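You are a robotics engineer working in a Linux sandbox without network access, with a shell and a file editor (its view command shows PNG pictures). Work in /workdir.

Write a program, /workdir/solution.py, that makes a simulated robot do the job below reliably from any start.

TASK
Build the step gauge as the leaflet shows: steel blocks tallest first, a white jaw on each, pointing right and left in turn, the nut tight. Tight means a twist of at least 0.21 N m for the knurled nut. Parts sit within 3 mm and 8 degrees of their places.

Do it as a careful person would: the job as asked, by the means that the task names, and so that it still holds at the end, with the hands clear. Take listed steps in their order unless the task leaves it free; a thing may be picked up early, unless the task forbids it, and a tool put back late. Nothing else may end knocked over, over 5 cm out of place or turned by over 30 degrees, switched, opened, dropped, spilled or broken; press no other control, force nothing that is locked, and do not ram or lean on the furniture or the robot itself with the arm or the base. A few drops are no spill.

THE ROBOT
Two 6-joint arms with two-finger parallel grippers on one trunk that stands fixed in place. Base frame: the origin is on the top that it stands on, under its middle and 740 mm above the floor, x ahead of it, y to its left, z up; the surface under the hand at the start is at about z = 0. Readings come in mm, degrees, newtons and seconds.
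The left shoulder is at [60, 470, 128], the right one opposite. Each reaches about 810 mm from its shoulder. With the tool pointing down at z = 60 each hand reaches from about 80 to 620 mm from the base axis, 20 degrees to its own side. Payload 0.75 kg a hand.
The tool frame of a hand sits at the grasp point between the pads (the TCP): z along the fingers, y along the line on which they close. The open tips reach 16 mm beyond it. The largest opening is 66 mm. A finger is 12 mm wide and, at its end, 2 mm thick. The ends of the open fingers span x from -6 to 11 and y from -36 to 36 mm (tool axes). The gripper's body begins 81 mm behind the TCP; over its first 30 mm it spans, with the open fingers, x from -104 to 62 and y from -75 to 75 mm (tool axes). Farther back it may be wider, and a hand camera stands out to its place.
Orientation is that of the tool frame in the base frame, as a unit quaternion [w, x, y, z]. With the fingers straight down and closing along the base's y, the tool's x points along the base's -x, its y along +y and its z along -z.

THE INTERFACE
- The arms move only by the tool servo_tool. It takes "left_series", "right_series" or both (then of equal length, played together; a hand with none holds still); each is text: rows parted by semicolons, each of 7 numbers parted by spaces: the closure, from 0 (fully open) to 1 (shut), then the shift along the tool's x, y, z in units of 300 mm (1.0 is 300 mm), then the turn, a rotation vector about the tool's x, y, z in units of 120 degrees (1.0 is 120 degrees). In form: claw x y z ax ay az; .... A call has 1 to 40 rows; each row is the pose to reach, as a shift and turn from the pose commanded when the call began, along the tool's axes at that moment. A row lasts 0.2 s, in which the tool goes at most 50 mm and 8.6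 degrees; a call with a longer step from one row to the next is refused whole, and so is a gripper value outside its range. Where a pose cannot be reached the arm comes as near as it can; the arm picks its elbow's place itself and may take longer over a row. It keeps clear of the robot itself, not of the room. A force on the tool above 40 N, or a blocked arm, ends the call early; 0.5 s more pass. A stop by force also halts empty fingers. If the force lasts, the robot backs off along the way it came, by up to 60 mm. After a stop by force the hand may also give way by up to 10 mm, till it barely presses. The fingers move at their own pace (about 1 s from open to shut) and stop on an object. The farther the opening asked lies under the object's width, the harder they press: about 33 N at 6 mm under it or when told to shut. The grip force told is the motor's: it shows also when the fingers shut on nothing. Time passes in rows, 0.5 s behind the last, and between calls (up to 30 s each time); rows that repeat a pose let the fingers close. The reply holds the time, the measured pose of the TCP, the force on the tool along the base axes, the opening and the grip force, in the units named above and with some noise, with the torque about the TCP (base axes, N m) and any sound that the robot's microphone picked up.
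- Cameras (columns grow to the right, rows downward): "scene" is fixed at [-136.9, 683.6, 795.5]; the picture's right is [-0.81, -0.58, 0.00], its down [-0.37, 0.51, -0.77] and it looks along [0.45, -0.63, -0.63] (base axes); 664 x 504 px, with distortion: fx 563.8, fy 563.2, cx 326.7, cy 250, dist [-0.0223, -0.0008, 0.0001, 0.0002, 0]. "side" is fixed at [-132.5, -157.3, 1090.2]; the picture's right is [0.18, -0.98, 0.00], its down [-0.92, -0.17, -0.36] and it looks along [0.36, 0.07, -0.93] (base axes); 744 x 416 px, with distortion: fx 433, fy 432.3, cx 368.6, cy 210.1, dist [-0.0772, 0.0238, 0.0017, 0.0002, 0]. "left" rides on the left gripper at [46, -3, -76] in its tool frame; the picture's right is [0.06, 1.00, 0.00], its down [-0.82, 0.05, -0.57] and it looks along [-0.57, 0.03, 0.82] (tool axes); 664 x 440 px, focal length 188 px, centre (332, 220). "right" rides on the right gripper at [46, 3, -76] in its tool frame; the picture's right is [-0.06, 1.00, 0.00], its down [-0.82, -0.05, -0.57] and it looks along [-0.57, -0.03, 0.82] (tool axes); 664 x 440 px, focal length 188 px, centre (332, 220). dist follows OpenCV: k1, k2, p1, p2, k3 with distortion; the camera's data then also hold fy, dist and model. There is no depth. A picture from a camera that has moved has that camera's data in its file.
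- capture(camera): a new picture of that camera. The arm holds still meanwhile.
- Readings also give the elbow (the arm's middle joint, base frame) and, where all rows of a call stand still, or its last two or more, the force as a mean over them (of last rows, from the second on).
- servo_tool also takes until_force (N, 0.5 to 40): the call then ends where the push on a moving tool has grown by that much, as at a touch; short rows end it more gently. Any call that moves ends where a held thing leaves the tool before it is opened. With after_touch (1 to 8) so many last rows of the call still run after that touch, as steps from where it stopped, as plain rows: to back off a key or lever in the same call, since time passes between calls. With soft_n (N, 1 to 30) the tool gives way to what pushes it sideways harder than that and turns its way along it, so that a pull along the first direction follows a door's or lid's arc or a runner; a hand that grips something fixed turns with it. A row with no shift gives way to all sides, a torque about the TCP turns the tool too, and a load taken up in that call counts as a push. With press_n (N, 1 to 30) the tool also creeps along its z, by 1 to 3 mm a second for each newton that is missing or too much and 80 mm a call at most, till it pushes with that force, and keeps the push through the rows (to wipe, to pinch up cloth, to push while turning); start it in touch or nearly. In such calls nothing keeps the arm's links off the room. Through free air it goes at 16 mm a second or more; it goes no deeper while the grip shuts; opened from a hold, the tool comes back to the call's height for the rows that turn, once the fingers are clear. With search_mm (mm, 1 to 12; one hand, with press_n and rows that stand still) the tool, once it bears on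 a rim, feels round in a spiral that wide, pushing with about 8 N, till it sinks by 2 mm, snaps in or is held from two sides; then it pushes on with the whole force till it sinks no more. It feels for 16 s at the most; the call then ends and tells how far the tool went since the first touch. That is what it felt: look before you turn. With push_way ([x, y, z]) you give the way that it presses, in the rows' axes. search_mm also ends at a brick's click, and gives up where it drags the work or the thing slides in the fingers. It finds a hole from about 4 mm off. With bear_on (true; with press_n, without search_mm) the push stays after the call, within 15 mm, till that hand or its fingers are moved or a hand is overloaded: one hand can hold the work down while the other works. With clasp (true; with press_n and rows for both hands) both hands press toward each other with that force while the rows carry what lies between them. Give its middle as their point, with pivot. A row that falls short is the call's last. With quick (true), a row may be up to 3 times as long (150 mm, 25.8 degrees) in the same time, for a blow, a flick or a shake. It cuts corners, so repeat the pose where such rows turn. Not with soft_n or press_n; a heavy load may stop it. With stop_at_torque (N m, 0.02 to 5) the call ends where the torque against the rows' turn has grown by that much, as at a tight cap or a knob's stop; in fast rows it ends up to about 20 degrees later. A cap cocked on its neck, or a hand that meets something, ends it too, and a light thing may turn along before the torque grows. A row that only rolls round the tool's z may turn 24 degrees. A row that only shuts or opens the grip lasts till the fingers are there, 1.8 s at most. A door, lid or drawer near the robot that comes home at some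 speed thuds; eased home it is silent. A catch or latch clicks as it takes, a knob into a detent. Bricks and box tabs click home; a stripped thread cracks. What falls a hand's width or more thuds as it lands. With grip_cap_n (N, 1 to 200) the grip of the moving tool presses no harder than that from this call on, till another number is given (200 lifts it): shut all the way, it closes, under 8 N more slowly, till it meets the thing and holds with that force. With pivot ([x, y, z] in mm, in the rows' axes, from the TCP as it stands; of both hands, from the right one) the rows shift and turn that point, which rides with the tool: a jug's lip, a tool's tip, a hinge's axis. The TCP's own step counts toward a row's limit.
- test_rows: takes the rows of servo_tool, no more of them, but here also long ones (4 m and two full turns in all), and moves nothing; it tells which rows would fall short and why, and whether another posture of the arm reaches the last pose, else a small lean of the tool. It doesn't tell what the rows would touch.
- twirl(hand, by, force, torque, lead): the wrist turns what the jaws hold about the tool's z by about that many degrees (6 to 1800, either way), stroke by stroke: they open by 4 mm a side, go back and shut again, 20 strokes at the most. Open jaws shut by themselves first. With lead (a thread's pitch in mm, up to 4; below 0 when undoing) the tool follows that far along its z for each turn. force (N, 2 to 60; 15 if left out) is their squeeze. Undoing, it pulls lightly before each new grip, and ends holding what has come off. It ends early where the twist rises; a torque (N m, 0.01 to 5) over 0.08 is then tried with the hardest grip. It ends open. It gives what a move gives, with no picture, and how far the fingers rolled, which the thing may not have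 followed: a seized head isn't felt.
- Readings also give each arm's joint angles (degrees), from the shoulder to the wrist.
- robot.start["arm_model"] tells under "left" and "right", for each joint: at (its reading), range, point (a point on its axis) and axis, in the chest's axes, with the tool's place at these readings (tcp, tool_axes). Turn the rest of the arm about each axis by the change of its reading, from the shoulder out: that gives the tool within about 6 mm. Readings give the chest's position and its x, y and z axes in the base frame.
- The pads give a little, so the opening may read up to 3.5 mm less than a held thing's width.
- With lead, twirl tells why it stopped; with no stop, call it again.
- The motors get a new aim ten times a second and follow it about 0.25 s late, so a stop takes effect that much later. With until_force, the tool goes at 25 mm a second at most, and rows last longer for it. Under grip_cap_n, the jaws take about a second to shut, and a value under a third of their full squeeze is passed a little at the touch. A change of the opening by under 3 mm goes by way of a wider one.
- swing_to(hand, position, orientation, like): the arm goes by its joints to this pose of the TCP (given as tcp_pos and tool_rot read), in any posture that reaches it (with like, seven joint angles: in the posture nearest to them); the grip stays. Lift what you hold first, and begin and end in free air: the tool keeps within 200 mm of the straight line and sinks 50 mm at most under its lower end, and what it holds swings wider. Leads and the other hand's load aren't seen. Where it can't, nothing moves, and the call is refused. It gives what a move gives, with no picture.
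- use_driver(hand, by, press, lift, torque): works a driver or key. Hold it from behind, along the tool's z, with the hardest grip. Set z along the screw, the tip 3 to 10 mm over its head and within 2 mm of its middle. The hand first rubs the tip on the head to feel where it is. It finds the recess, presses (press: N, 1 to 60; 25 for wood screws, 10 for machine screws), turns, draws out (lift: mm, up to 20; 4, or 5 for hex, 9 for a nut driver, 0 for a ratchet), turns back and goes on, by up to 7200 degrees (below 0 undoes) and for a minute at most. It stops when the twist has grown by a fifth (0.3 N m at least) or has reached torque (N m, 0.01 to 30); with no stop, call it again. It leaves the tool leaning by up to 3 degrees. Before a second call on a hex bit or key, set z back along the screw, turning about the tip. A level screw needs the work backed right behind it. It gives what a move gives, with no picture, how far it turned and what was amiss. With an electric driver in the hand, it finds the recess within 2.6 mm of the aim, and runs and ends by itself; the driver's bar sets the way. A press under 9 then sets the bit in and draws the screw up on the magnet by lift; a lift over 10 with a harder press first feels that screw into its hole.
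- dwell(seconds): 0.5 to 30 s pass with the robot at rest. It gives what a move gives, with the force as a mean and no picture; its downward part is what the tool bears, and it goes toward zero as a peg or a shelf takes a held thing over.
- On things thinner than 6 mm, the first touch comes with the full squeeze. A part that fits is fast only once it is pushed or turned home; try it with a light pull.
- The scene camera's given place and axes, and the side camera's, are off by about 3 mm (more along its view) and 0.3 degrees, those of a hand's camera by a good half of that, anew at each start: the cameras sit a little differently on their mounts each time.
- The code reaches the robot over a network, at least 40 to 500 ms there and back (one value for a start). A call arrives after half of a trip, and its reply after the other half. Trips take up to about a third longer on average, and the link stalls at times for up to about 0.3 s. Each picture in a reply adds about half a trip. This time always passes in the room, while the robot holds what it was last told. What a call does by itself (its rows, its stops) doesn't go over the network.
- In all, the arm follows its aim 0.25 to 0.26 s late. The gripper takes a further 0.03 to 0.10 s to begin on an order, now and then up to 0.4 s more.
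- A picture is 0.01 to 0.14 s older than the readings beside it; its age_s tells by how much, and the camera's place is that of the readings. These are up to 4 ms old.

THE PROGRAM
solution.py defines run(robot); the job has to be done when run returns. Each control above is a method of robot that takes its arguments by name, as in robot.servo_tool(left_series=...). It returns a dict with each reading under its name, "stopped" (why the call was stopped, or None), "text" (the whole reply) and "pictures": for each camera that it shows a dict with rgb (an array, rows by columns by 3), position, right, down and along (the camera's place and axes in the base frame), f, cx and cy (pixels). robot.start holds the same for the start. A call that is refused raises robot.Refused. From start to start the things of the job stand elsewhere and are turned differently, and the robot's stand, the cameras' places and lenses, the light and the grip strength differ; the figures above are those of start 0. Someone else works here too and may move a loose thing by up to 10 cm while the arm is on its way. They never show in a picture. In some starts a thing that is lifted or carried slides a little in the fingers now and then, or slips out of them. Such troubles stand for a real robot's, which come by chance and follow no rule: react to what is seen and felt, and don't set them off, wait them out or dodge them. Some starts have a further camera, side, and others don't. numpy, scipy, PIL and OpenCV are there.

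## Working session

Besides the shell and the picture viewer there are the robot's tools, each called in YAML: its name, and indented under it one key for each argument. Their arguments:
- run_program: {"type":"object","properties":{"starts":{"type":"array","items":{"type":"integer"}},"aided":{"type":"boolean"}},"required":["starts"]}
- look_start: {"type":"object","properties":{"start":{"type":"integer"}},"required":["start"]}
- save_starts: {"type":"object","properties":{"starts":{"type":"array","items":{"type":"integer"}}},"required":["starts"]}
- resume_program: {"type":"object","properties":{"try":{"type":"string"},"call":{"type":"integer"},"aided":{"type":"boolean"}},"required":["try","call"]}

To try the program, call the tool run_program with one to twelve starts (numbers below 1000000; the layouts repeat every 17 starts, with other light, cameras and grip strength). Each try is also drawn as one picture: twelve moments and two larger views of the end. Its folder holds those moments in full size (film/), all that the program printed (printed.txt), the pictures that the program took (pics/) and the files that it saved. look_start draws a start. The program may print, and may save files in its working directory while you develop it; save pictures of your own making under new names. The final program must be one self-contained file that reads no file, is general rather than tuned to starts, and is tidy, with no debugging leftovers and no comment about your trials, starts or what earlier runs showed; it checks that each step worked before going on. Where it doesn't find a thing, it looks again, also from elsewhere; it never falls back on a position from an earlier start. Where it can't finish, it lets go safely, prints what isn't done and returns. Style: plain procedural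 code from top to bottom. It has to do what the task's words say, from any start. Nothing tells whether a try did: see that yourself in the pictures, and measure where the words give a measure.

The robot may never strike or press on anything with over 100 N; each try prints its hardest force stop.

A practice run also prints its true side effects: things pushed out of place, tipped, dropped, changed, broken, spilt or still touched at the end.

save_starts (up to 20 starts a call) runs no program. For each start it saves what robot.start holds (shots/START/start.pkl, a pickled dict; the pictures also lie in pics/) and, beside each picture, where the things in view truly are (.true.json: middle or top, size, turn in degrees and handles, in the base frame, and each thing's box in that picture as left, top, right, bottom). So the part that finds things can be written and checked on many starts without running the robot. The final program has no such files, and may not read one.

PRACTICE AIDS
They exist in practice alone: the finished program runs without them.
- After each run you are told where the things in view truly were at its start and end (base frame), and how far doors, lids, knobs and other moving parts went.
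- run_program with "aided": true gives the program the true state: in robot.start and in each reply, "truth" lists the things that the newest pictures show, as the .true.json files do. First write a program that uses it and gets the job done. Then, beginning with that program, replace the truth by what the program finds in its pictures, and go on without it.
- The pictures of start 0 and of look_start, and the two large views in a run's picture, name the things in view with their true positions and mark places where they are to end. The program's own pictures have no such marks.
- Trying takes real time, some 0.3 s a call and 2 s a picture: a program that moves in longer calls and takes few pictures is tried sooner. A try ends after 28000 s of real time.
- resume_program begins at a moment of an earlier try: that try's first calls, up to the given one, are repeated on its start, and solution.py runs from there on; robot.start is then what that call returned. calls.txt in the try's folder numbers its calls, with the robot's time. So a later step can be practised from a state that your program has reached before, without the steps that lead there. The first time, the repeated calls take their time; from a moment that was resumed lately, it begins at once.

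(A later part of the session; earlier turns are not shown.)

```bash
cd /workdir && cat src/p5_cal.py src/p6_find.py src/p7_grip.py
```

```text
# ---------------------------------------------------------------- calibration

FINGER_OUTLINE = [((9.1, 15.1), (-1.2, 15.3), 3), ((-1.2, 15.3), (-13.1, -55.3), 14),
                  ((4.7, -6.5), (-5.1, -57.3), 10), ((4.7, -6.5), (15.8, -47.6), 6), ((9.1, 15.1), (27.4, -42.8), 10)]
OPEN_FINGERS = make_shape("fingers", [line((a[0], y, a[1]), (b[0], y, b[1]), pieces) for y in (-33, 33)
                                      for a, b, pieces in FINGER_OUTLINE], [], [((-1, -33, -30), (9, 33, 15))])


def camera_by_fingers(arm, shots):
    """Where the camera sits on the hand, from how it sees the open fingers."""
    views = [Record(**{**vars(shot), "pose": arm.told, "blind": []}) for shot in shots]
    lens = arm.told[:3, 3]
    fits = [fit([view], OPEN_FINGERS, np.eye(4), 0.2, 3, start=frame(move), pivot=lens, reaches=(5, 4, 3, 2, 1.5, 1, 1))
            for view in views for move in grid((-1.5, 1.5), (-1.5, 1.5), (-2, 2))]
    good = [pose for pose, score in fits if score > 0.9 * best_few(fits, 1)[0][1]]
    return inverse(frame(np.median([p[:3, 3] for p in good], 0), np.median([turn_of(p) for p in good], 0))) @ arm.told


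def sight_base(shot, guess, others=(), radius=40):
    """The base as a hand's picture shows it, when the hand's pose is known only roughly."""
    leans = (-5, -2.5, 0, 2.5, 5) if radius > 20 else (-1.5, 0, 1.5)
    moves = table_moves(radius, 2.5)
    found = [scan([shot], BASE, turned(guess, turn, guess[:3, 3]), moves, others)
             for turn in grid(leans, leans, (-6, -2, 2, 6) if radius > 20 else (-2, 0, 2))]
    return best_few([fit([shot], BASE, pose, 6, 15, others=others, reaches=(4, 3, 3, 2, 2, 1.5, 1, 1))
                     for pose, _ in best_few(found, 8)], 1)[0]


def adjust(arms, views, anchor, anchor_slack):
    """Find the joints' offsets and the base's pose that agree with all views of the base."""
    def base_pose(values):
        return shift(*values[:2], 0) @ anchor @ about_z(values[2])

    def misses(values):
        offsets = dict(zip((arm.name for arm in arms), values[3:].reshape(-1, 6)))
        result = [values / np.concatenate([anchor_slack] + [(3, 0.7, 0.7, 4, 3, 3)] * len(arms))]
        for view in views:
            arm = view.shot.arm
            camera = tool_at(arm, view.shot.read + offsets[arm.name]) @ arm.camera
            miss = inverse(base_pose(values)) @ camera @ view.seen
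            result += [turn_of(miss) / 0.4, (carry(miss, BASE.middle) - BASE.middle) / 1.6]
        return np.concatenate(result)

    rough = least_squares(misses, np.zeros(3 + 6 * len(arms)), loss="soft_l1").x
    values = least_squares(misses, rough, loss="cauchy", f_scale=2).x
    for arm, offsets in zip(arms, values[3:].reshape(-1, 6)):
        arm.offsets = offsets
    return base_pose(values), norm(misses(values)[len(values):].reshape(-1, 6))


def calibrate(cell, anchor_slack):
    """Each hand looks at the base from several sides; the arms' errors follow from that."""
    anchor, views = cell.base.pose, []
    for arm in cell.arms:
        goals = viewpoints(cell, arm, carry(anchor, (0, 5, 55)), 250, (20, 32, 45), margin=45)
        shots = []
        for goal in spread_out(arm, goals, 5):
            go(cell, arm, goal)
            shots.append(look(arm))
        arm.camera = camera_by_fingers(arm, shots[:3])
        for shot in shots:
            place_shot(shot)
            pose, score = sight_base(shot, anchor)
            views.append(Record(shot=shot, seen=inverse(shot.pose) @ pose, score=score))
    pose, misses = adjust(cell.arms, [view for view in views if view.score > 0.5], anchor, anchor_slack)
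    for view in views:
        place_shot(view.shot)
        again, score = sight_base(view.shot, pose, radius=10)
        if score > view.score - 0.03:
            view.seen, view.score = inverse(view.shot.pose) @ again, score
    views = [view for view in views if view.score > 0.5]
    pose, misses = adjust(cell.arms, views, anchor, anchor_slack)
    move_thing(cell.base, pose)
    for view in views:
        place_shot(view.shot)
    return views, misses


# ---------------------------------------------------------------- telling parts apart

def resting(shape, turn, place):
    """The shape, turned, with its middle over the place and its lowest corner on the table."""
    pose = turn @ frame(-shape.middle)
    return shift(*place[:2], -carry(pose, grid(*zip(shape.low, shape.high)))[:, 2].min()) @ pose


def best_pose(shots, shape, turns, place, radius, heights, others, keep=4):
    """Try the shape at these turns round a place, then fit the likeliest freely."""
    steps = np.arange(-radius, radius + 0.1, 1.5)
    moves = grid(steps, steps, heights)
    found = best_few([scan(shots, shape, resting(shape, turn, place), moves, others) for turn in turns], keep)
    return best_few([fit(shots, shape, pose, 8, 4, others=others, reaches=(4, 3, 3, 2, 1.5, 1, 1))
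                     for pose, _ in found], 1)[0]


def darkness(shots, pose):
    """How much darker the hole's place is than the face round it, on the side that shows."""
    levels = []
    for shot in shots:
        top = shift(0, 0, JAW.height * (pose[2, 2] > 0))
        hole, face = (project(shot, carry(pose @ top, ring(radius, 0, 10)[:, :3])) for radius in (1.5, 8))
        tones = cv2.remap(shot.tone, np.array([hole, face], np.float32), None, cv2.INTER_LINEAR).mean((1, 2))
        levels.append(tones[1] - tones[0])
    return np.mean(levels)


def identify_jaw(shots, place, radius, others):
    flat, _ = best_pose(shots, JAW, [about_z(a) for a in range(0, 180, 6)], place, radius, (0, 8, 16), others)
    middle, way = carry(flat, JAW.middle), heading(flat[:, 0])
    turns = [about_z(way + a) @ about_y(b) @ about_x(c)
             for a, b, c in grid((-5, 0, 5), range(-33, 34, 11), (-32, -16, 0, 16, 32))]
    pose, _ = best_pose(shots, JAW, turns, middle, 6, (0, 2.5, 5, 8, 12, 16), others, keep=8)
    ends = [pose, pose @ shift(44, 0, 0) @ about_z(180)]
    pose = max(ends, key=lambda end: darkness(shots, end))
    return fit(shots, JAW, pose, 3, 2, others=others, reaches=(2, 1.5, 1, 1))


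def identify_block(shots, shape, place, radius, others, tilted=False):
    turns = [about_z(a) for a in range(0, 90, 9)] + [about_z(a) @ about_x(90) for a in range(0, 180, 9)]
    if tilted:
        turns = [about_z(a) @ about_x(b) for a, b in grid(range(0, 360, 9), (18, 36, 54, 72))]
    return best_pose(shots, shape, turns, place, radius, (0,) if tilted else (0, 12), others, keep=5)


# ---------------------------------------------------------------- grips
# A grip is the tool's pose in the part's frame; the fingers close along the part's y.

LOWEST_HOVER = ROD_TOP + 8


def grip_at(along, up, lean, flip, pad=4):
    """The fingertips lie at (along, 0, up), and the hand leans toward the part's +x."""
    return shift(along, 0, up) @ about_y(lean) @ about_z(180 * flip) @ DOWN @ shift(-pad, 0, -15.3)


def grips_of(shape):
    """All grips for a shape, each with a cost."""
    if shape is NUT:
        return [(grip_at(0, 7, lean, 1, 1), abs(lean) * 2) for lean in (0, 20, -20)]
    if shape is JAW:
        choices = [(21, 42, 0), (20, 52, 2), (23, 32, 4), (25, 22, 14), (34, 10, 26), (43, 0, 40), (47, -12, 55),
                   (22, 0, 24), (22, -25, 24), (8, 0, 24), (2, -20, 28)]
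        return [(grip_at(along, 1.8 + 5.2 * abs(np.sin(np.radians(lean))) + rise, lean, flip), cost + 5 * rise)
                for along, lean, cost in choices for flip in (0, 1) for rise in (0, 2.5)]
    grips = []
    for lean, cost in ((30, 0), (18, 0), (44, 8), (60, 16), (0, 8)):
        for rise in (0, 10)[:1 + (shape.height > 20)]:
            up = 2.3 + 5.2 * np.sin(np.radians(lean)) + rise
            grips += [(grip_at(-lean / 15, up, lean, flip), cost + rise + 4 * (1 - flip)) for flip in (0, 1)]
    return grips


def symmetries(shape):
    if shape is NUT:
        return [about_z(angle) for angle in range(0, 360, 20)]
    over = shift(0, 0, shape.height) @ about_x(180)
    spins = [np.eye(4)] if shape is JAW else [about_z(angle) for angle in range(0, 360, 90)]
    return spins + [over @ spin for spin in spins]


def way_out(tool):
    """Straight up, as nearly as the plane between the fingers allows."""
    way = np.array([0, 0, 1]) - tool[2, 1] * tool[:3, 1]
    return way / norm(way)


def table_cost(arm, tool, things, shape):
    """Cost of gripping or releasing a part on the table with this pose, and the opening to use."""
    if tool[2, 2] > -0.55:
        return np.inf, None
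    stops = [joints_for(arm, frame(way_out(tool) * rise) @ tool) for rise in (0, 12, 40)]
    reach = min(map(joint_room, stops))
    if reach < 3 or abs(stops[0][5] - stops[2][5]) > 90:
        return np.inf, None
    body = min(body_room(arm, joints, things) for joints in stops)
    if body < 6:
        return np.inf, None
    for gap, cost in ((9, 0), (6, 3), (3.5, 10)):
        opening = 2 * (shape.high[1] + gap)
        rooms = [distance(carry(tool_at(arm, joints), finger_points(wide)), things)
                 for joints, wide in ((stops[0], opening), (stops[0], 2 * shape.high[1]), (stops[1], opening))]
        if min(rooms) > 0.7:
            return cost + 40 / reach + 80 / body + 0.04 * max(0, lean_of(tool @ DOWN) - 30) ** 1.5, opening
    return np.inf, None


def rod_cost(arm, tool, things, shape, level):
    """Cost of bringing a part down the rod to this tool pose, and how far above it the hand must let go."""
    top = joints_for(arm, shift(0, 0, LOWEST_HOVER - level) @ tool)
    if joint_room(top) < 3 or (shape is NUT and tool[2, 2] > -0.99):
        return np.inf, None
    for drop in range(0, 1 if shape is NUT else max(1, min(49, ROD_TOP - 25 - level)), 6):
        stops = [joints_for(arm, shift(0, 0, rise) @ tool) for rise in np.linspace(drop, max(drop, ROD_TOP - level), 4)]
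        reach = min(map(joint_room, stops + [top]))
        if reach < 3 or abs(stops[0][5] - top[5]) > 90:
            continue
        body = min(body_room(arm, joints, things) for joints in stops)
        fingers = min(distance(carry(tool_at(arm, joints), finger_points(wide)), things)
                      for joints in stops for wide in (2 * shape.high[1], 2 * shape.high[1] + 12))
        if body > 5 and fingers > 0.7:
            return 80 / reach + 60 / body + 6 / fingers + 3 * drop + max(0, 45 - top[2]), drop
    return np.inf, None


def spins_of(cell, shape):
    """How a part is to be turned on the rod; the nut may come at any angle."""
    if shape is NUT:
        return symmetries(NUT)
    jaws = sum(part.shape is JAW for part in cell.built)
    return [about_z(180 * jaws if shape is JAW else -90)]


def cheapest(options, count=1):
    return sorted((option for option in options if option.cost < np.inf), key=lambda option: option.cost)[:count]


def rod_options(cell, shape, things):
    """The arms and grips with which the next part can go onto the rod."""
    level, options = stack_top(cell), []
    for arm, (kind, (grip, cost)) in itertools.product(cell.arms, enumerate(grips_of(shape))):
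        for spin in spins_of(cell, shape):
            more, drop = rod_cost(arm, cell.base.pose @ shift(0, 0, level) @ spin @ grip, things, shape, level)
            options.append(Record(arm=arm, kind=kind, grip=grip, spin=spin, drop=drop, cost=cost + more))
    best = {}
    for option in cheapest(options, None):
        best.setdefault((option.arm.name, option.kind), option)
    return best


def pick_options(cell, part, things):
    options = []
    for arm, (kind, (grip, cost)) in itertools.product(cell.arms, enumerate(grips_of(part.shape))):
        for symmetry in symmetries(part.shape):
            more, opening = table_cost(arm, part.pose @ symmetry @ grip, things, part.shape)
            options.append(Record(arm=arm, kind=kind, grip=grip, symmetry=symmetry, opening=opening, cost=cost + more))
    return cheapest(options, None)


def stack_top(cell):
    return STACK_FOOT + int(sum(part.shape.height for part in cell.built))


def relay_plan(cell, part, things, picks, rods):
    """A free spot where one grip can set the part down and one that suits the rod can take it up."""
    shape, plans = part.shape, []
    puts = list({(pick.arm.name, pick.kind): pick for pick in picks[::-1]}.values())
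    puts, takes = cheapest(puts, 6), cheapest(rods.values(), 6)
    middle = (part.pose[:3, 3] + cell.base.pose[:3, 3]) / 2
    spots = grid(np.arange(90, 421, 30), np.arange(-300, 301, 30), [0])
    rooms = np.min([gaps(spots, thing) for thing in things], 0)
    order = np.argsort(np.abs(spots[:, 1]) + 0.5 * norm(spots - middle) - 2 * np.minimum(rooms, 90))
    for spot in spots[order][rooms[order] > norm(shape.high[:2] - shape.middle[:2]) + 12][:40]:
        for angle in range(0, 360, 30):
            pose = frame(spot, (0, 0, angle)) @ frame(-shape.middle * (1, 1, 0))
            put = cheapest(Record(pick=pick, cost=pick.cost + table_cost(pick.arm, pose @ pick.grip, things, shape)[0])
                           for pick in puts)
            if put:
                spins = symmetries(shape)[::3] if shape is NUT else symmetries(shape)[:len(symmetries(shape)) // 2]
                take = min(rod.cost + table_cost(rod.arm, pose @ spin @ rod.grip, things, shape)[0]
                           for rod in takes for spin in spins)
                plans.append(Record(pick=put[0].pick, spot=pose, rod=None, cost=put[0].cost + min(take, 500)))
        if sum(plan.cost < 500 for plan in plans) > 8:
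            break
    return cheapest(plans)


def plan_for(cell, part):
    """How to get a part a step nearer: straight onto the rod, or by way of a spot on the table."""
    things = obstacles(cell, but=part)
    rods, picks = rod_options(cell, part.shape, things), pick_options(cell, part, things)
    if not rods or not picks:
        raise Trouble(f"no way to handle the {part.shape.name}")
    plans = cheapest(Record(pick=pick, rod=rods[pick.arm.name, pick.kind], spot=None,
                            cost=pick.cost + rods[pick.arm.name, pick.kind].cost)
                     for pick in picks if (pick.arm.name, pick.kind) in rods)
    if not plans or plans[0].cost > cheapest(rods.values())[0].cost + 40:
        relays = relay_plan(cell, part, things, picks, rods)
        plans = plans if plans and (not relays or plans[0].cost < relays[0].cost + 5) else relays
    if not plans:
        raise Trouble(f"no way to bring the {part.shape.name} to the rod")
    return plans[0]
```

```bash
cd /workdir && cat src/p8_act.py src/p9_nut.py
```

```text
# ---------------------------------------------------------------- handling

def others_near(cell, point, but=None):
    return solids_of([thing for thing in obstacles(cell, but)
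                      if gaps(np.array([point]), thing)[0] < 120 and thing.shape.name != "pedestal"])


def holds(arm):
    return -4.5 < arm.width - 2 * arm.load.high[1] < 2.5


def measure_hold(arm, shot):
    """Find how the part sits between the fingers; it may have slid or tipped."""
    shape, guess = arm.load, shot.tool @ arm.hold
    pads = carry(inverse(arm.hold), (4, 0, 9))
    starts = [shot.tool @ shift(4 + x, 0, 9 + z) @ about_y(tip) @ shift(-4, 0, -9) @ arm.hold
              for x, z, tip in grid((0, -2.5, 2.5), (0, 3), (0, -8, 8))]
    fits = [fit([shot], shape, guess, (0.4, 4, 0.4), (2, 0.4, 2), start, shot.tool, pivot=pads, reaches=(4, 3, 2, 1.5, 1, 1))
            for start in starts]
    pose, score = max(fits, key=lambda result: support([shot], shape, result[0])
                      - 0.2 * norm(turn_of(result[0] @ inverse(guess))))
    arm.hold = inverse(shot.tool) @ pose
    return score


def check_hold(arm, shot):
    h0=arm.hold #DEV
    if not holds(arm):
        name, arm.load = arm.load.name, None
        raise Trouble(f"the {name} has left the fingers")
    score = measure_hold(arm, shot)
    log('   hold %.2f'%score,(arm.hold-h0)[:3,3].round(1),'tip %.1f'%turn_of(arm.hold@inverse(h0))[1],'w',arm.width) #DEV
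    if score < 0.4:
        raise BadGrip(f"the {arm.load.name} sits badly in the fingers")


def pick_up(cell, part, pick):
    arm, shape = pick.arm, part.shape
    pose = part.pose @ pick.symmetry
    up = way_out(pose @ pick.grip)
    set_fingers(arm, pick.opening)
    go(cell, arm, frame(40 * up) @ pose @ pick.grip)
    shot, others = look(arm), others_near(cell, part.middle, part)
    steps = np.arange(-9, 9.1, 1)
    start, _ = scan([shot], shape, pose, grid(steps, steps, [0]), others)
    pose, score = fit([shot], shape, start, (0.7, 0.7, 2), (4, 4, 1.2), others=others)
    if score < 0.5:
        return False
    move_thing(part, pose @ inverse(pick.symmetry))
    tool = pose @ pick.grip
    straight(arm, frame(14 * up) @ tool, pace=15)
    settle(arm, frame(14 * up) @ tool, within=1, tries=2)
    straight(arm, tool, pace=8)
    settle(arm, tool, within=1.2, tries=1)
    hold = inverse(tool_now(arm)) @ pose
    hold[1, 3] = inverse(pick.grip)[1, 3]
    hold[:3, :3] = inverse(pick.grip)[:3, :3]
    set_fingers(arm, 0)
    arm.load, arm.hold = shape, hold
    straight(arm, frame(35 * up) @ tool, pace=12, free=False)
    if not holds(arm):
        arm.load = None
        return False
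    cell.parts = [other for other in cell.parts if other is not part]
    return True


def put_down(cell, arm, spot, opening):
    go(cell, arm, shift(0, 0, 30) @ spot @ inverse(arm.hold))
    check_hold(arm, look(arm))
    tool = spot @ inverse(arm.hold)
    straight(arm, shift(0, 0, 10) @ tool, pace=15)
    straight(arm, shift(0, 0, -1) @ tool, pace=6)
    part = make_thing(arm.load, spot)
    set_fingers(arm, opening)
    arm.load = None
    cell.parts.append(part)
    straight(arm, shift(0, 0, 40) @ tool, pace=15, free=False)
    return part


def sight_rod(cell, arm, shot):
    """The base's pose as this arm finds it from here."""
    others = solids_of(cell.built + [Record(shape=arm.load, pose=shot.tool @ arm.hold)])
    pose, score = scan([shot], BASE, cell.base.pose, table_moves(7, 0.75), others)
    for _ in range(2):
        pose, score = fit([shot], BASE, pose, (0.5, 0.5, 1), (3, 3, 1.5), others=others, pivot=(0, 0, 120))
    return pose, score


def hole_place(arm, base):
    """Where the held part's lower mouth is, in the axes of the gauge's base."""
    return (inverse(base) @ tool_now(arm) @ arm.hold)[:3, 3]


def lookouts(cell, arm, spin):
    """Two poses beside the rod from which the camera sees its tip past the held part, at different angles."""
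    marks = carry(cell.base.pose, np.vstack([grid((-2, 2), (-2, 2), (ROD_TOP - 8, ROD_TOP)),
                                             grid((-11, 11), (15, 22.5), [REST_TOP])]))
    screens = [placed(finger, shift(0, side * arm.width / 2, 0)) for finger, side in zip(FINGER, (-1, 1))]
    screens += [placed(planes, arm.hold) for planes in arm.load.solids]
    options, steps = [], range(-52, 53, 13)
    for x, y, z in grid(steps, steps, (2, 14, 30, 50)):
        tool = cell.base.pose @ shift(x, y, LOWEST_HOVER + z) @ spin @ inverse(arm.hold)
        covered = np.any([hidden(carry(inverse(tool), marks), arm.camera[:3, 3], planes, -2) for planes in screens], 0)
        ray = (tool @ arm.camera)[:3, 3] - marks[0]
        options.append(Record(tool=tool, ray=ray / norm(ray), cost=150 * covered.mean() + norm((x, y, z)) + 10 * (z < 9)))
    things, cargo, chosen = obstacles(cell), cargo_points(arm.load, arm.hold), []

    def usable(option):
        joints = joints_for(arm, option.tool)
        return joint_room(joints) > 3 and free_room(arm, joints, things, arm.width, cargo) > 6

    for _ in range(2):
        best = next(filter(usable, cheapest(options, None)), None)
        if best is None:
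            raise BadGrip(f"the {arm.load.name} cannot be held over the rod")
        chosen.insert(0, best.tool)
        for option in options:
            option.cost -= 200 * min(0.6, norm(option.ray - best.ray))
    return chosen


def view_rod(cell, arm, spin):
    """See how the held part and the rod lie; gives the base's pose, with the tip where the sight lines cross."""
    old_tip = carry(cell.base.pose, (0, 0, ROD_TOP))
    firmness, pull, turns = np.eye(3) / 6 ** 2, np.zeros(3), []
    for tool in lookouts(cell, arm, spin):
        go(cell, arm, tool)
        shot = look(arm)
        check_hold(arm, shot)
        base, score = sight_rod(cell, arm, shot)
        log('   base %.2f'%score,carry(inverse(cell.base.pose)@base,(0,0,156)).round(1),turn_of(base@inverse(cell.base.pose)),'from',hole_place(arm,base).round()); keep('hover',shot,[(arm.load,shot.tool@arm.hold),(BASE,base)]) #DEV
        if score > 0.45:
            tip = carry(base, (0, 0, ROD_TOP))
            ray = tip - shot.pose[:3, 3]
            along = np.outer(ray, ray) / (ray @ ray)
            weight = (np.eye(3) - along) / 0.45 ** 2 + along / 2.2 ** 2
            firmness, pull = firmness + weight, pull + weight @ (tip - old_tip)
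            turns.append(turn_of(base @ inverse(cell.base.pose)))
    if not turns:
        raise BaseLost("the base is not where it was")
    log('   tip at',(np.linalg.solve(firmness, pull)@cell.base.pose[:3,:3]).round(1)) #DEV
    return frame(np.linalg.solve(firmness, pull)) @ turned(cell.base.pose, np.mean(turns, 0) * (0.5, 0.5, 1), old_tip)


def wiggle(arm, tool, radius):
    """Press lightly toward a pose while circling round it."""
    circle = [shift(*point[:2], 0) @ tool for point in ring(radius, 0, 6)]
    follow(arm, [joints_for(arm, pose) for pose in circle + circle[:1] + [tool]], pace=1.6, free=False)


def press_on(arm, base, tool):
    """From the pose in which the part just meets the tip, press on little by little; True if the rod goes in."""
    hold = arm.hold
    for depth in (2, 5, 8, 12):
        goal = frame(-depth * base[:3, 2]) @ tool
        straight(arm, goal, pace=2.5, free=depth < 4)
        b=hole_place(arm,base) #DEV
        if hole_place(arm, base)[2] > ROD_TOP - 3:
            wiggle(arm, goal, 1.8)
        check_hold(arm, look(arm))
        place = hole_place(arm, base)
        log('   depth',depth,b.round(1),place.round(1),arm.reply[arm.name+'_force']) #DEV
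        if place[2] < ROD_TOP - (2.8 if arm.load is NUT else 5):
            return norm(place[:2]) < 5
        if place[2] > ROD_TOP - 2.5 and (depth > 7 or norm(turn_of(arm.hold @ inverse(hold))) > 3):
            return False
    return False


def hold_over_tip(cell, arm, spin, aim):
    """Bring the part's hole just over the rod; gives the base's pose and the tool's pose at the touch."""
    base = view_rod(cell, arm, spin)
    touch = base @ shift(*aim, ROD_TOP) @ spin @ inverse(arm.hold)
    if rod_cost(arm, touch, obstacles(cell), arm.load, ROD_TOP)[1] is None:
        raise BadGrip(f"the {arm.load.name} has shifted too far in the fingers")
    straight(arm, shift(0, 0, 9) @ touch, pace=12)
    straight(arm, shift(0, 0, 3) @ touch, pace=6)
    settle(arm, shift(0, 0, 3) @ touch, within=0.8, tries=3)
    log('   aim',np.array(aim),'above',hole_place(arm,base).round(1)) #DEV
    return base, touch


def find_tip(cell, arm, spin):
    """Feel for the rod's tip with the part's hole, round the place that the camera gives; gives the base's pose."""
    for aim in [(0, 0), (0, 0), *ring(2, 0, 4)[:, :2], (0, 0), *ring(3.5, 0, 6)[:, :2]]:
        base, touch = hold_over_tip(cell, arm, spin, aim)
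        if press_on(arm, base, touch):
            return base
        lift_off(arm, base)
    raise BadGrip(f"the {arm.load.name} does not go onto the rod")


def slide_down(arm, base, spin, level):
    """Slide the part down the rod in steps, going along with where the rod guides it; gives what is left to go."""
    def lowered(step):
        return base @ frame(hole_place(arm, base) - (0, 0, step)) @ spin @ inverse(arm.hold)

    def left():
        return hole_place(arm, base)[2] - level

    stalls = 0
    while stalls < 4:
        before = left()
        step = min(before + 2.5, 10 if before + level > ROD_TOP - 28 else 18)
        straight(arm, lowered(step), pace=5, free=False)
        log('    slide',hole_place(arm,base).round(1),'step %.1f'%step,arm.reply[arm.name+'_force']) #DEV
        if left() < 3 or before - left() < 0.45 * step:
            check_hold(arm, look(arm))
            if left() < 3 + stalls:
                break
            stalls += 1
            straight(arm, lowered(-1), pace=4, free=False)
            wiggle(arm, lowered(6), 1.2)
            log('    unjam',hole_place(arm,base).round(1),arm.reply[arm.name+'_force']) #DEV
    return left()


def lift_off(arm, base):
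    """Raise the part till it is clear of the rod's tip."""
    straight(arm, frame((ROD_TOP + 12 - hole_place(arm, base)[2]) * base[:3, 2]) @ tool_now(arm), pace=6, free=False)


def put_on_rod(cell, arm, spin):
    shape, level = arm.load, stack_top(cell)
    seat = shift(0, 0, level) @ spin
    base = find_tip(cell, arm, spin)
    drop = rod_cost(arm, base @ seat @ inverse(arm.hold), obstacles(cell), shape, level)[1] or 0
    left = slide_down(arm, base, spin, level + drop) + drop
    log('   down',round(left,1),'drop',drop,hole_place(arm,base).round(1),level) #DEV
    if left > 7 and level + left > ROD_TOP - 26:
        lift_off(arm, base)
        raise BadGrip(f"the {shape.name} sticks at the top of the rod")
    set_fingers(arm, 2 * shape.high[1] + 12)
    arm.load = None
    cell.built.append(make_thing(shape, cell.base.pose @ seat))
    lift_off(arm, base)


# ---------------------------------------------------------------- the nut

TIGHT = 0.275  # N m at the wrist: the 0.21 asked for, the wrist's own friction and a margin
ROLL_END = 152


def roll(arm, by, step, sink=0.0, **options):
    """Roll the wrist alone, sinking along the fingers meanwhile."""
    count = int(abs(by) / step) + 1
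    rows = [frame((0, 0, sink * min(1, k / 3)), (0, 0, by * k / count)) for k in range(1, count + 1)]
    done = send(arm, np.eye(4), rows + rows[-1:] * 2, **options)
    arm.goal = arm.read
    return done


def straddle_nut(arm, base, nut):
    """Open the fingers, roll back and set them round the nut again; gives the nut's pose as seen."""
    def stance():
        return frame((*nut[:2, 3], base[2, 3] + ROD_TOP + 17), (0, 0, heading(-tool_now(arm)[:, 0]))) @ DOWN

    set_fingers(arm, 50)
    straight(arm, stance(), pace=6)
    roll(arm, -ROLL_END - arm.read[5], 22)
    shot = look(arm)
    fits = [fit([shot], NUT, nut, 2, 3, start=shift(x, y, 0) @ nut, reaches=(5, 4, 3, 2, 1.5, 1, 1))
            for x, y in grid((0, -3, 3), (0, -3, 3))]
    nut, score = best_few(fits, 1)[0]
    log('   nut %.2f'%score,carry(inverse(base),nut[:3,3]).round(1),'lean %.1f'%lean_of(nut),'t',arm.reply['t']); keep('nut',shot,[(NUT,nut),(BASE,base)]) #DEV
    if score < 0.45:
        raise Trouble("the nut is not on the rod")
    settle(arm, stance(), within=0.9)
    set_fingers(arm, 0)
    if not 22 < arm.width < 30:
        raise Trouble("the fingers have missed the nut")
    return nut


def draw_tight(arm):
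    """Turn on in small steps, bearing down so that the base stays put; gives the twist reached."""
    twists = [0, 0, 0]
    roll(arm, 0, 4, sink=4)
    while arm.read[5] < ROLL_END and np.mean(twists[-3:]) < TIGHT and sum(twist > 0.24 for twist in twists) < 7:
        roll(arm, 7 if max(twists) > 0.15 else 14, 5)
        twists.append(arm.reply[arm.name + "_moment"][2])
    log('   twists',twists[3:],'J6 %.0f'%arm.read[5]) #DEV
    roll(arm, -2, 4, sink=-6)
    return np.mean(twists[-3:])


def screw_on(cell, arm, spin):
    """Start the nut on the thread and turn it, stroke by stroke, till it is down and tight."""
    base = find_tip(cell, arm, spin)
    nut = frame((tool_now(arm) @ arm.hold)[:3, 3])
    free_running = roll(arm, ROLL_END - arm.read[5], 15, stop_at_torque=0.15)
    arm.load = None
    cell.built.append(make_thing(NUT, nut))
    twist = 0
    for _ in range(16):
        nut = straddle_nut(arm, base, nut)
        high = carry(inverse(base), nut[:3, 3])[2] - (stack_top(cell) - NUT.height)
        if free_running or high > 3:
            free_running = roll(arm, ROLL_END - arm.read[5], 15, sink=2.5, stop_at_torque=0.1)
            log('   stroke',free_running,'J6 %.0f'%arm.read[5],arm.reply[arm.name+'_moment'],carry(inverse(base),tool_now(arm)[:3,3]).round(1)) #DEV
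        else:
            twist = draw_tight(arm)
            if twist > 0.25:
                break
    set_fingers(arm, 50)
    straight(arm, shift(0, 0, 30) @ tool_now(arm), pace=10)
    if twist <= 0.25:
        raise Trouble("the nut does not come tight")
    print(f"The nut is tight with about {twist:.2f} N m.")
```

```bash
cd /workdir && cat dev/common.py dev/t_phys.py dev/t4.py dev/load.py dev/layouts.py dev/t_cal.py dev/brief.sh dev/showshots.py
```

```text
# ---- dev helpers
import pickle, time, os
np.set_printoptions(precision=2,suppress=True,linewidth=170)
def bare_arm(a): return Record(**{k:v for k,v in vars(a).items() if k not in('robot','reply')})
def bare(s):
    d={k:v for k,v in vars(s).items() if k not in('tone','light','edge_maps','arm','classes')}
    d['rgb']=cv2.imencode('.png',s.rgb)[1]
    if hasattr(s,'arm'): d['arm']=bare_arm(s.arm)
    return d
def truth_all(rep):
    return {(t['name'],tuple(t['centre'])):t for t in rep.get('truth',[])}
def true_of(rep,name):
    return [t for t in rep['truth'] if t['name']==name]
def dev_cell(robot):
    arms=[make_arm(robot,n) for n in('left','right')]
    for a in arms: a.home=joints_for(a,shift(290,a.shoulder[1],290)@DOWN)
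    fixtures=[fixture('mast',np.eye(4),((-85,-55,0),(30,55,130)),((-130,-40,130),(5,40,700)))]
    foot=[((-x,-y,0),(x,y,88)) for x,y in((112,28),(100,58),(82,82),(58,100),(28,112))]+[((-40,-40,0),(40,40,190))]
    fixtures+=[fixture('pedestal',frame(a.shoulder*(1,1,0)),*foot) for a in arms]
    return Record(robot=robot,arms=arms,fixtures=fixtures,parts=[],built=[],base=None)
SHOTS=[]
def log(*a): print(*a)
def keep(label,s,items=()):
    with open('shots.pkl','ab') as f: pickle.dump((label,bare(s),[(sh.name,p) for sh,p in items]),f)
NAMES={'thirty':0,'twenty-four':1,'eighteen':2,'twelve':3}
def shape_of(t):
    return JAW if t['name']=='ceramic jaw' else NUT if 'nut' in t['name'] else BLOCKS[NAMES[t['name'].split()[0]]] if t['name'].endswith('block') else None
def dev_setup(robot,n):
    import sys; sys.path.insert(0,'/workdir'); from dev.layouts import layout
    cell=dev_cell(robot); T=layout(n)
    for a in cell.arms:
        follow(a,[joints_for(a,shift(0,0,max(0,290-a.read_pose[2,3]))@a.read_pose)]); follow(a,[a.home])
    flat=lambda t:shift(*t['centre'][:2],0)@about_z(t['yaw'])
    cell.base=make_thing(BASE,flat([t for t in T if t['name']=='step gauge base'][0]))
    lf=[t for t in T if 'leaflet' in t['name']]
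    cell.fixtures.append(fixture('leaflet',flat(lf[0]) if lf else shift(560,0,0)@about_z(-90),((-210,-97,0),(210,97,90)),((-210,-65,0),(210,97,180)),((-210,-33,0),(210,97,265))))
    calibrate(cell,(1,1,.5))
    for t in T:
        if 'board' in t['name']: cell.fixtures.append(make_thing(JAW_BOARD if 'jaw' in t['name'] else BLOCK_BOARD,flat(t)))
        elif shape_of(t): 
            p=make_thing(shape_of(t),frame(t['centre'],(0,0,t['yaw']))@frame(-shape_of(t).middle)); p.tilt=t['tilt']; cell.parts.append(p)
    return cell
def save_state(cell,name):
    c=Record(**{**vars(cell),'robot':None,'arms':[bare_arm(a) for a in cell.arms]})
    pickle.dump(c,open(name+'.pkl','wb')); print('STATE',name,'t',max(a.reply['t'] for a in cell.arms))
def load_state(robot,path):
    cell=pickle.load(open(path,'rb')); cell.robot=robot
    S={s.name:s for s in BLOCKS+[JAW,NUT,BASE]}
    for a in cell.arms:
        a.robot=robot; a.reply={'t':0}
        if a.load is not None: a.load=S[a.load.name]
    for p in cell.parts+cell.built+[cell.base]: p.shape=S[p.shape.name]
    r=robot.dwell(seconds=0.5)
    for a in cell.arms: note(a,r)
    return cell
def tell(arm,label,names=None):
    r=arm.reply
    print('  %-10s t%.0f'%(label,r['t']),'F',np.array(r[arm.name+'_force']),'w',arm.width,r['stopped'] or '',[(t['name'][:8],t['centre'],t['yaw'],t['tilt']) for t in r.get('truth',[]) if norm(np.array(t['centre'])-tool_now(arm)[:3,3])<45 or 'base' in t['name']] if names else '')
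def snap(arm,label,items=()):
    s=look(arm); keep(label,s,items); return s
def bring(cell,part):
    for _ in range(4):
        t0=time.process_time(); plan=plan_for(cell,part); pk=plan.pick; g=pk.grip
        print(part.shape.name,pk.arm.name,'lean',round(heading((-g[2,2],-g[0,2]))),'flip',int(g[0,0]>0),'cost %.0f'%plan.cost,'open',pk.opening,'relay' if plan.rod is None else 'drop %d'%plan.rod.drop,'%.1fs'%(time.process_time()-t0))
        p0=part.pose; ok=pick_up(cell,part,pk); print('  picked',ok,pk.arm.width,(part.pose-p0)[:3,3],turn_of(part.pose@inverse(p0)))
        if not ok: raise Trouble('pick')
        if plan.rod: return plan.rod
        part=put_down(cell,pk.arm,plan.spot,42)
def truth_near(cell):
    r=cell.robot.dwell(seconds=.5)
    print('  truth',[(t['name'][:8],t['centre'],t['yaw'],t['tilt']) for t in r.get('truth',[]) if norm(np.array(t['centre'][:2])-cell.base.pose[:2,3])<45 and (t['centre'][2]>135 or 'base' in t['name'])])
def run(robot):
    cell=load_state(robot,'/workdir/runs/019_start0/s7.pkl'); cell.base.shape=BASE
    rod=bring(cell,cell.parts[0]); screw_on(cell,rod.arm,rod.spin); truth_near(cell)
import sys,glob,pickle,time
for f in sorted(glob.glob('/workdir/src/p*.py')): exec(compile(open(f).read(),f,'exec'))
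np.set_printoptions(precision=2,suppress=True,linewidth=170)
def draw(shot,shape,pose,im,sc=1,o=(0,0),col=(0,255,255),others=()):
    W,T=outline(shot,shape,pose,others); T=T*.5; o=np.array(o)
    for a,b in zip(project(shot,W-T),project(shot,W+T)):
        cv2.line(im,tuple((((a-o+.5)*sc-.5)*8).astype(int)),tuple((((b-o+.5)*sc-.5)*8).astype(int)),col,1,cv2.LINE_AA,3)
def crop(shot,point,half,size,items=(),text=''):
    c=project(shot,np.array(point,float)).round().astype(int); o=c-half; sc=size/(2*half)
    P=cv2.copyMakeBorder(shot.rgb[:,:,::-1],600,600,600,600,cv2.BORDER_CONSTANT); o=o.clip(-590,500)
    im=cv2.resize(P[o[1]+600:o[1]+600+2*half,o[0]+600:o[0]+600+2*half],(size,size),interpolation=cv2.INTER_CUBIC)
    for k,(shape,pose) in enumerate(items): draw(shot,shape,pose,im,sc,o,[(0,255,255),(255,0,255),(255,255,0)][k%3])
    im=im[::-1,::-1].copy(); cv2.putText(im,text,(2,12),0,.42,(0,0,255),1); return im
def sheet(ims,cols,out='/workdir/dev/v.png'):
    H=max(i.shape[0] for i in ims);W=max(i.shape[1] for i in ims); g=np.zeros(((len(ims)+cols-1)//cols*H,cols*W,3),np.uint8)
    for k,i in enumerate(ims): g[k//cols*H:k//cols*H+i.shape[0],k%cols*W:k%cols*W+i.shape[1]]=i
    cv2.imwrite(out,g)
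def revive(d):
    d=dict(d); rgb=cv2.imdecode(d['rgb'],1)
    s=Record(**d); s.rgb=rgb; s.light=cv2.GaussianBlur(((rgb.astype(np.float32)+10)/265)**2.2,(0,0),0.6); s.tone=tone_of(s.light); s.edge_maps=None; s.classes=None
    return s
def data(n,name='data.pkl'):
    f=sorted(glob.glob(f'/workdir/runs/*_start{n}/{name}'))[-1]
    return pickle.load(open(f,'rb'))
def log(*a): pass
def keep(*a): pass
def kept(run):
    f=open(sorted(glob.glob('/workdir/runs/%s*/shots.pkl'%run))[-1],'rb'); L=[]
    while f.peek(1): L.append(pickle.load(f))
    return L
import json,glob,pickle
def layout(n):
    T={}
    for f in glob.glob(f'/workdir/shots/{n}/pics/*.true.json'):
        for t in json.load(open(f))['things']:
            T[(t['name'],tuple(t['centre']))]=t
    return [T[k] for k in sorted(T)]
if __name__=='__main__':
    sh={'step gauge base':'B','thirty millimetre block':'30','twenty-four millimetre block':'24','eighteen millimetre block':'18','twelve millimetre block':'12','ceramic jaw':'j','knurled nut':'N','jaw board':'JB','block board':'BB'}
    for n in range(17):
        st=pickle.load(open(f'/workdir/shots/{n}/start.pkl','rb'))
        print(n,'side' in st['pictures'],' '.join('%s(%d,%d,%d|%d%s)'%(sh.get(t['name'],t['name'][:4]),*t['centre'],t['yaw'],'' if not t['tilt'] else ',t%d'%t['tilt']) for t in layout(n)))
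def run(robot):
    cell=dev_cell(robot); t0=time.process_time()
    T=truth_all(robot.start)
    for a in cell.arms:
        follow(a,[joints_for(a,shift(0,0,max(0,290-a.read_pose[2,3]))@a.read_pose)]); follow(a,[a.home])
    fixed={}
    for c in('scene','side'):
        if c in robot.start['pictures']:
            r=robot.capture(camera=c); fixed[c]=bare(make_shot(r['pictures'][c])); T.update(truth_all(r))
    import sys; sys.path.insert(0,'/workdir'); from dev.layouts import layout
    for n in range(17):
        L={(t['name'],tuple(t['centre'])):t for t in layout(n)}
        if sum(k in L for k in T)>=len(T)/2: T=L; print('layout',n); break
    b=[t for t in T.values() if t['name']=='step gauge base'][0]
    B=shift(*b['centre'][:2],0)@about_z(b['yaw']); cell.base=make_thing(BASE,B)
    lf=[t for t in T.values() if 'leaflet' in t['name']]
    P=shift(*lf[0]['centre'][:2],0)@about_z(lf[0]['yaw']) if lf else shift(520,0,0)@about_z(-90)
    cell.fixtures.append(fixture('leaflet',P,((-210,-97,0),(210,97,90)),((-210,-65,0),(210,97,180)),((-210,-33,0),(210,97,265))))
    views,misses=calibrate(cell,(2,2,1))
    print('scores',np.array([v.score for v in views]),'misses',misses,'base',(cell.base.pose-B)[:2,3],turn_of(cell.base.pose@inverse(B))[2])
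    for a in cell.arms: print(a.offsets,a.camera[:3,3]-a.mount[:3,3],a.friction)
    print('cpu',time.process_time()-t0)
    out=dict(fixed=fixed,cal=[bare(v.shot) for v in views],base=cell.base.pose,survey=[],close=[])
    for a,s in zip(cell.arms[::-1],(-1,1)):
        for x,y in((60,200),(200,260),(340,260),(340,60),(180,60)):
            g=viewpoints(cell,a,np.array([x,s*y,0.]),300,(0,15,30),25)
            if g: go(cell,a,g[0]); out['survey'].append(bare(look(a)))
        for t in list(T.values()):
            if t['size'][0]<100 and t['size'][1]<100 and (t['name'].endswith('block'))==(s>0):
                g=viewpoints(cell,a,np.array(t['centre']),150,(25,38),15)
                shots=[]
                for p in spread_out(a,g,2):
                    go(cell,a,p); shots.append(bare(look(a)))
                out['close'].append((t,shots))
        park(cell,a)
    out['end']=robot.dwell(seconds=0.5).get('truth'); out['arms']=[bare_arm(a) for a in cell.arms]; out['truth']=list(T.values())
    pickle.dump(out,open('data.pkl','wb'))
    print('cpu',time.process_time()-t0)
#!/bin/bash
grep -v "^   hold\|slide" /workdir/runs/$1*/printed.txt | sed 's/  */ /g; s/\[ /[/g' | cut -c1-${2:-75}
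exec(open('/workdir/dev/load.py').read())
S={s.name:s for s in BLOCKS+[JAW,NUT,BASE,JAW_BOARD,BLOCK_BOARD]}
L=kept(sys.argv[1]); ims=[]
sel=sys.argv[2].split(',') if len(sys.argv)>2 and sys.argv[2]!='-' else None
for k,(label,d,items) in enumerate(L):
    if sel and not any(label.startswith(x) or x==str(k) for x in sel): continue
    s=revive(d); ims.append(crop(s,carry(s.tool,(8,0,35)),110,int(sys.argv[3]) if len(sys.argv)>3 else 330,[(S[n],p) for n,p in items],'%d %s'%(k,label)))
sheet(ims,max(1,1900//ims[0].shape[1]) if len(ims)>3 else len(ims))
```

resume_program:
  try: "019_start0"
  call: 446
  aided: true

```text
start 0: the program ran to its end; ended at 1206 s after 134 calls; force stops 0; side effects: none; picture: runs/024_start0/film.png
truly, at the start (base frame, mm): step gauge base middle [249.0, -37.0, 78.0], turned -7.0 degrees; thirty millimetre block middle [367.0, 75.0, 27.0], turned 154.0 degrees; ceramic jaw middle [173.0, -325.0, 5.0], turned -32.0 degrees; twenty-four millimetre block middle [158.0, 200.0, 12.0], turned -124.0 degrees; ceramic jaw middle [215.0, -188.0, 21.0], turned 85.0 degrees; eighteen millimetre block middle [368.0, 168.0, 21.0], turned 152.0 degrees; ceramic jaw middle [379.0, -325.0, 5.0], turned -138.0 degrees; twelve millimetre block middle [125.0, 5.0, 6.0], turned -142.0 degrees; ceramic jaw middle [357.0, -179.0, 17.0], turned -26.0 degrees; knurled nut middle [246.0, -401.0, 9.0], turned -143.0 degrees; jaw board middle [256.0, -177.0, 8.0], turned -84.0 degrees; block board middle [353.0, 146.0, 6.0], turned -83.0 degrees
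truly, at the end (base frame, mm): step gauge base middle [250.0, -36.0, 78.0], turned -7.0 degrees; thirty millimetre block middle [250.0, -36.0, 37.0], turned 172.0 degrees; ceramic jaw middle [271.0, -39.0, 57.0], turned -9.0 degrees; twenty-four millimetre block middle [249.0, -36.0, 74.0], turned -99.0 degrees; ceramic jaw middle [228.0, -33.0, 91.0], turned 172.0 degrees; eighteen millimetre block middle [249.0, -36.0, 105.0], turned 171.0 degrees; ceramic jaw middle [271.0, -38.0, 119.0], turned -6.0 degrees; twelve millimetre block middle [249.0, -36.0, 130.0], turned 172.0 degrees; ceramic jaw middle [228.0, -33.0, 141.0], turned 171.0 degrees; knurled nut middle [250.0, -36.0, 155.0], turned -90.0 degrees; jaw board middle [256.0, -177.0, 8.0], turned -84.0 degrees; block board middle [353.0, 146.0, 6.0], turned -83.0 degrees; step gauge leaflet middle [564.0, -121.0, 133.0], turned -91.0 degrees
nut right lean 0 flip 1 cost 12 open 44 drop 0 0.2s
  picked True 26.7 [-7.19 -2.45 -1.36] [0.05 0.12 0.  ]
   hold 0.81 [ 1.  -0.3 -0.5] tip 4.9 w 26.7
   base 0.72 [ -1.3   2.  156. ] [-0.11  0.4   0.37] from [ 16. -56. 166.]
   hold 0.77 [-0.1 -0.   0.3] tip 0.3 w 26.7
   base 0.66 [  0.7  -0.6 157. ] [0.1  0.55 0.32] from [ -1.  27. 178.]
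   tip at [-0.  -0.6  2.5]
   aim [0 0] above [  0.4  -0.4 159.2]
   hold 0.81 [ 0.   0.1 -0.2] tip -0.1 w 26.7
   depth 2 [ -0.4  -0.4 155.1] [ -1.9  -1.  155.2] [0.9, 1.2, -0.6]
   hold 0.79 [ 0.3 -0.  -0. ] tip 0.9 w 26.7
   depth 5 [ -0.8  -0.5 153.8] [ -0.5  -0.6 153.1] [3.0, 5.7, 4.2]
   nut 0.80 [  0.2  -0.4 150.7] lean 0.5 t 1024.0
   stroke True J6 151 [-0.09, 0.07, 0.01] [  0.5  -0.6 172.3]
   nut 0.78 [  0.3  -0.6 149.9] lean 0.8 t 1045.5
   stroke True J6 152 [-0.1, -0.05, 0.07] [  0.9  -2.  170.2]
   nut 0.80 [  0.1  -0.8 149.1] lean 1.2 t 1067.1
   stroke True J6 152 [0.16, 0.13, 0.05] [  0.3  -0.8 172.1]
   nut 0.79 [  0.2  -0.6 148.1] lean 1.1 t 1086.7
   stroke True J6 152 [-0.18, 0.14, 0.03] [  0.6  -0.8 171.7]
   nut 0.80 [ -0.3  -0.7 147. ] lean 1.3 t 1104.2
   stroke True J6 151 [-0.22, 0.15, 0.06] [  0.7  -0.9 171.7]
   nut 0.79 [  0.1  -0.6 146.6] lean 1.2 t 1121.8
   stroke True J6 152 [-0.02, 0.09, 0.05] [  0.8  -1.2 172.6]
   nut 0.79 [ -0.   -0.7 145.1] lean 1.2 t 1143.7
   stroke True J6 152 [0.07, -0.07, 0.09] [  0.7  -1.8 172.8]
   nut 0.80 [  0.4  -0.4 145.2] lean 1.2 t 1165.6
   stroke False J6 -115 [0.03, -0.07, -0.08] [  0.9  -0.9 173.6]
   nut 0.78 [  0.2  -0.8 144.8] lean 1.5 t 1177.1
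   twists [0.15, 0.11, 0.16, 0.19, 0.19, 0.24, 0.24, 0.24, 0.28, 0.33] J6 -63
The nut is tight with about 0.28 N m.
  truth [('step gau', [250.0, -36.0, 78.0], -7.0, 0), ('ceramic ', [228.0, -33.0, 141.0], 171.0, 0), ('knurled ', [250.0, -36.0, 155.0], -90.0, 0)]
```

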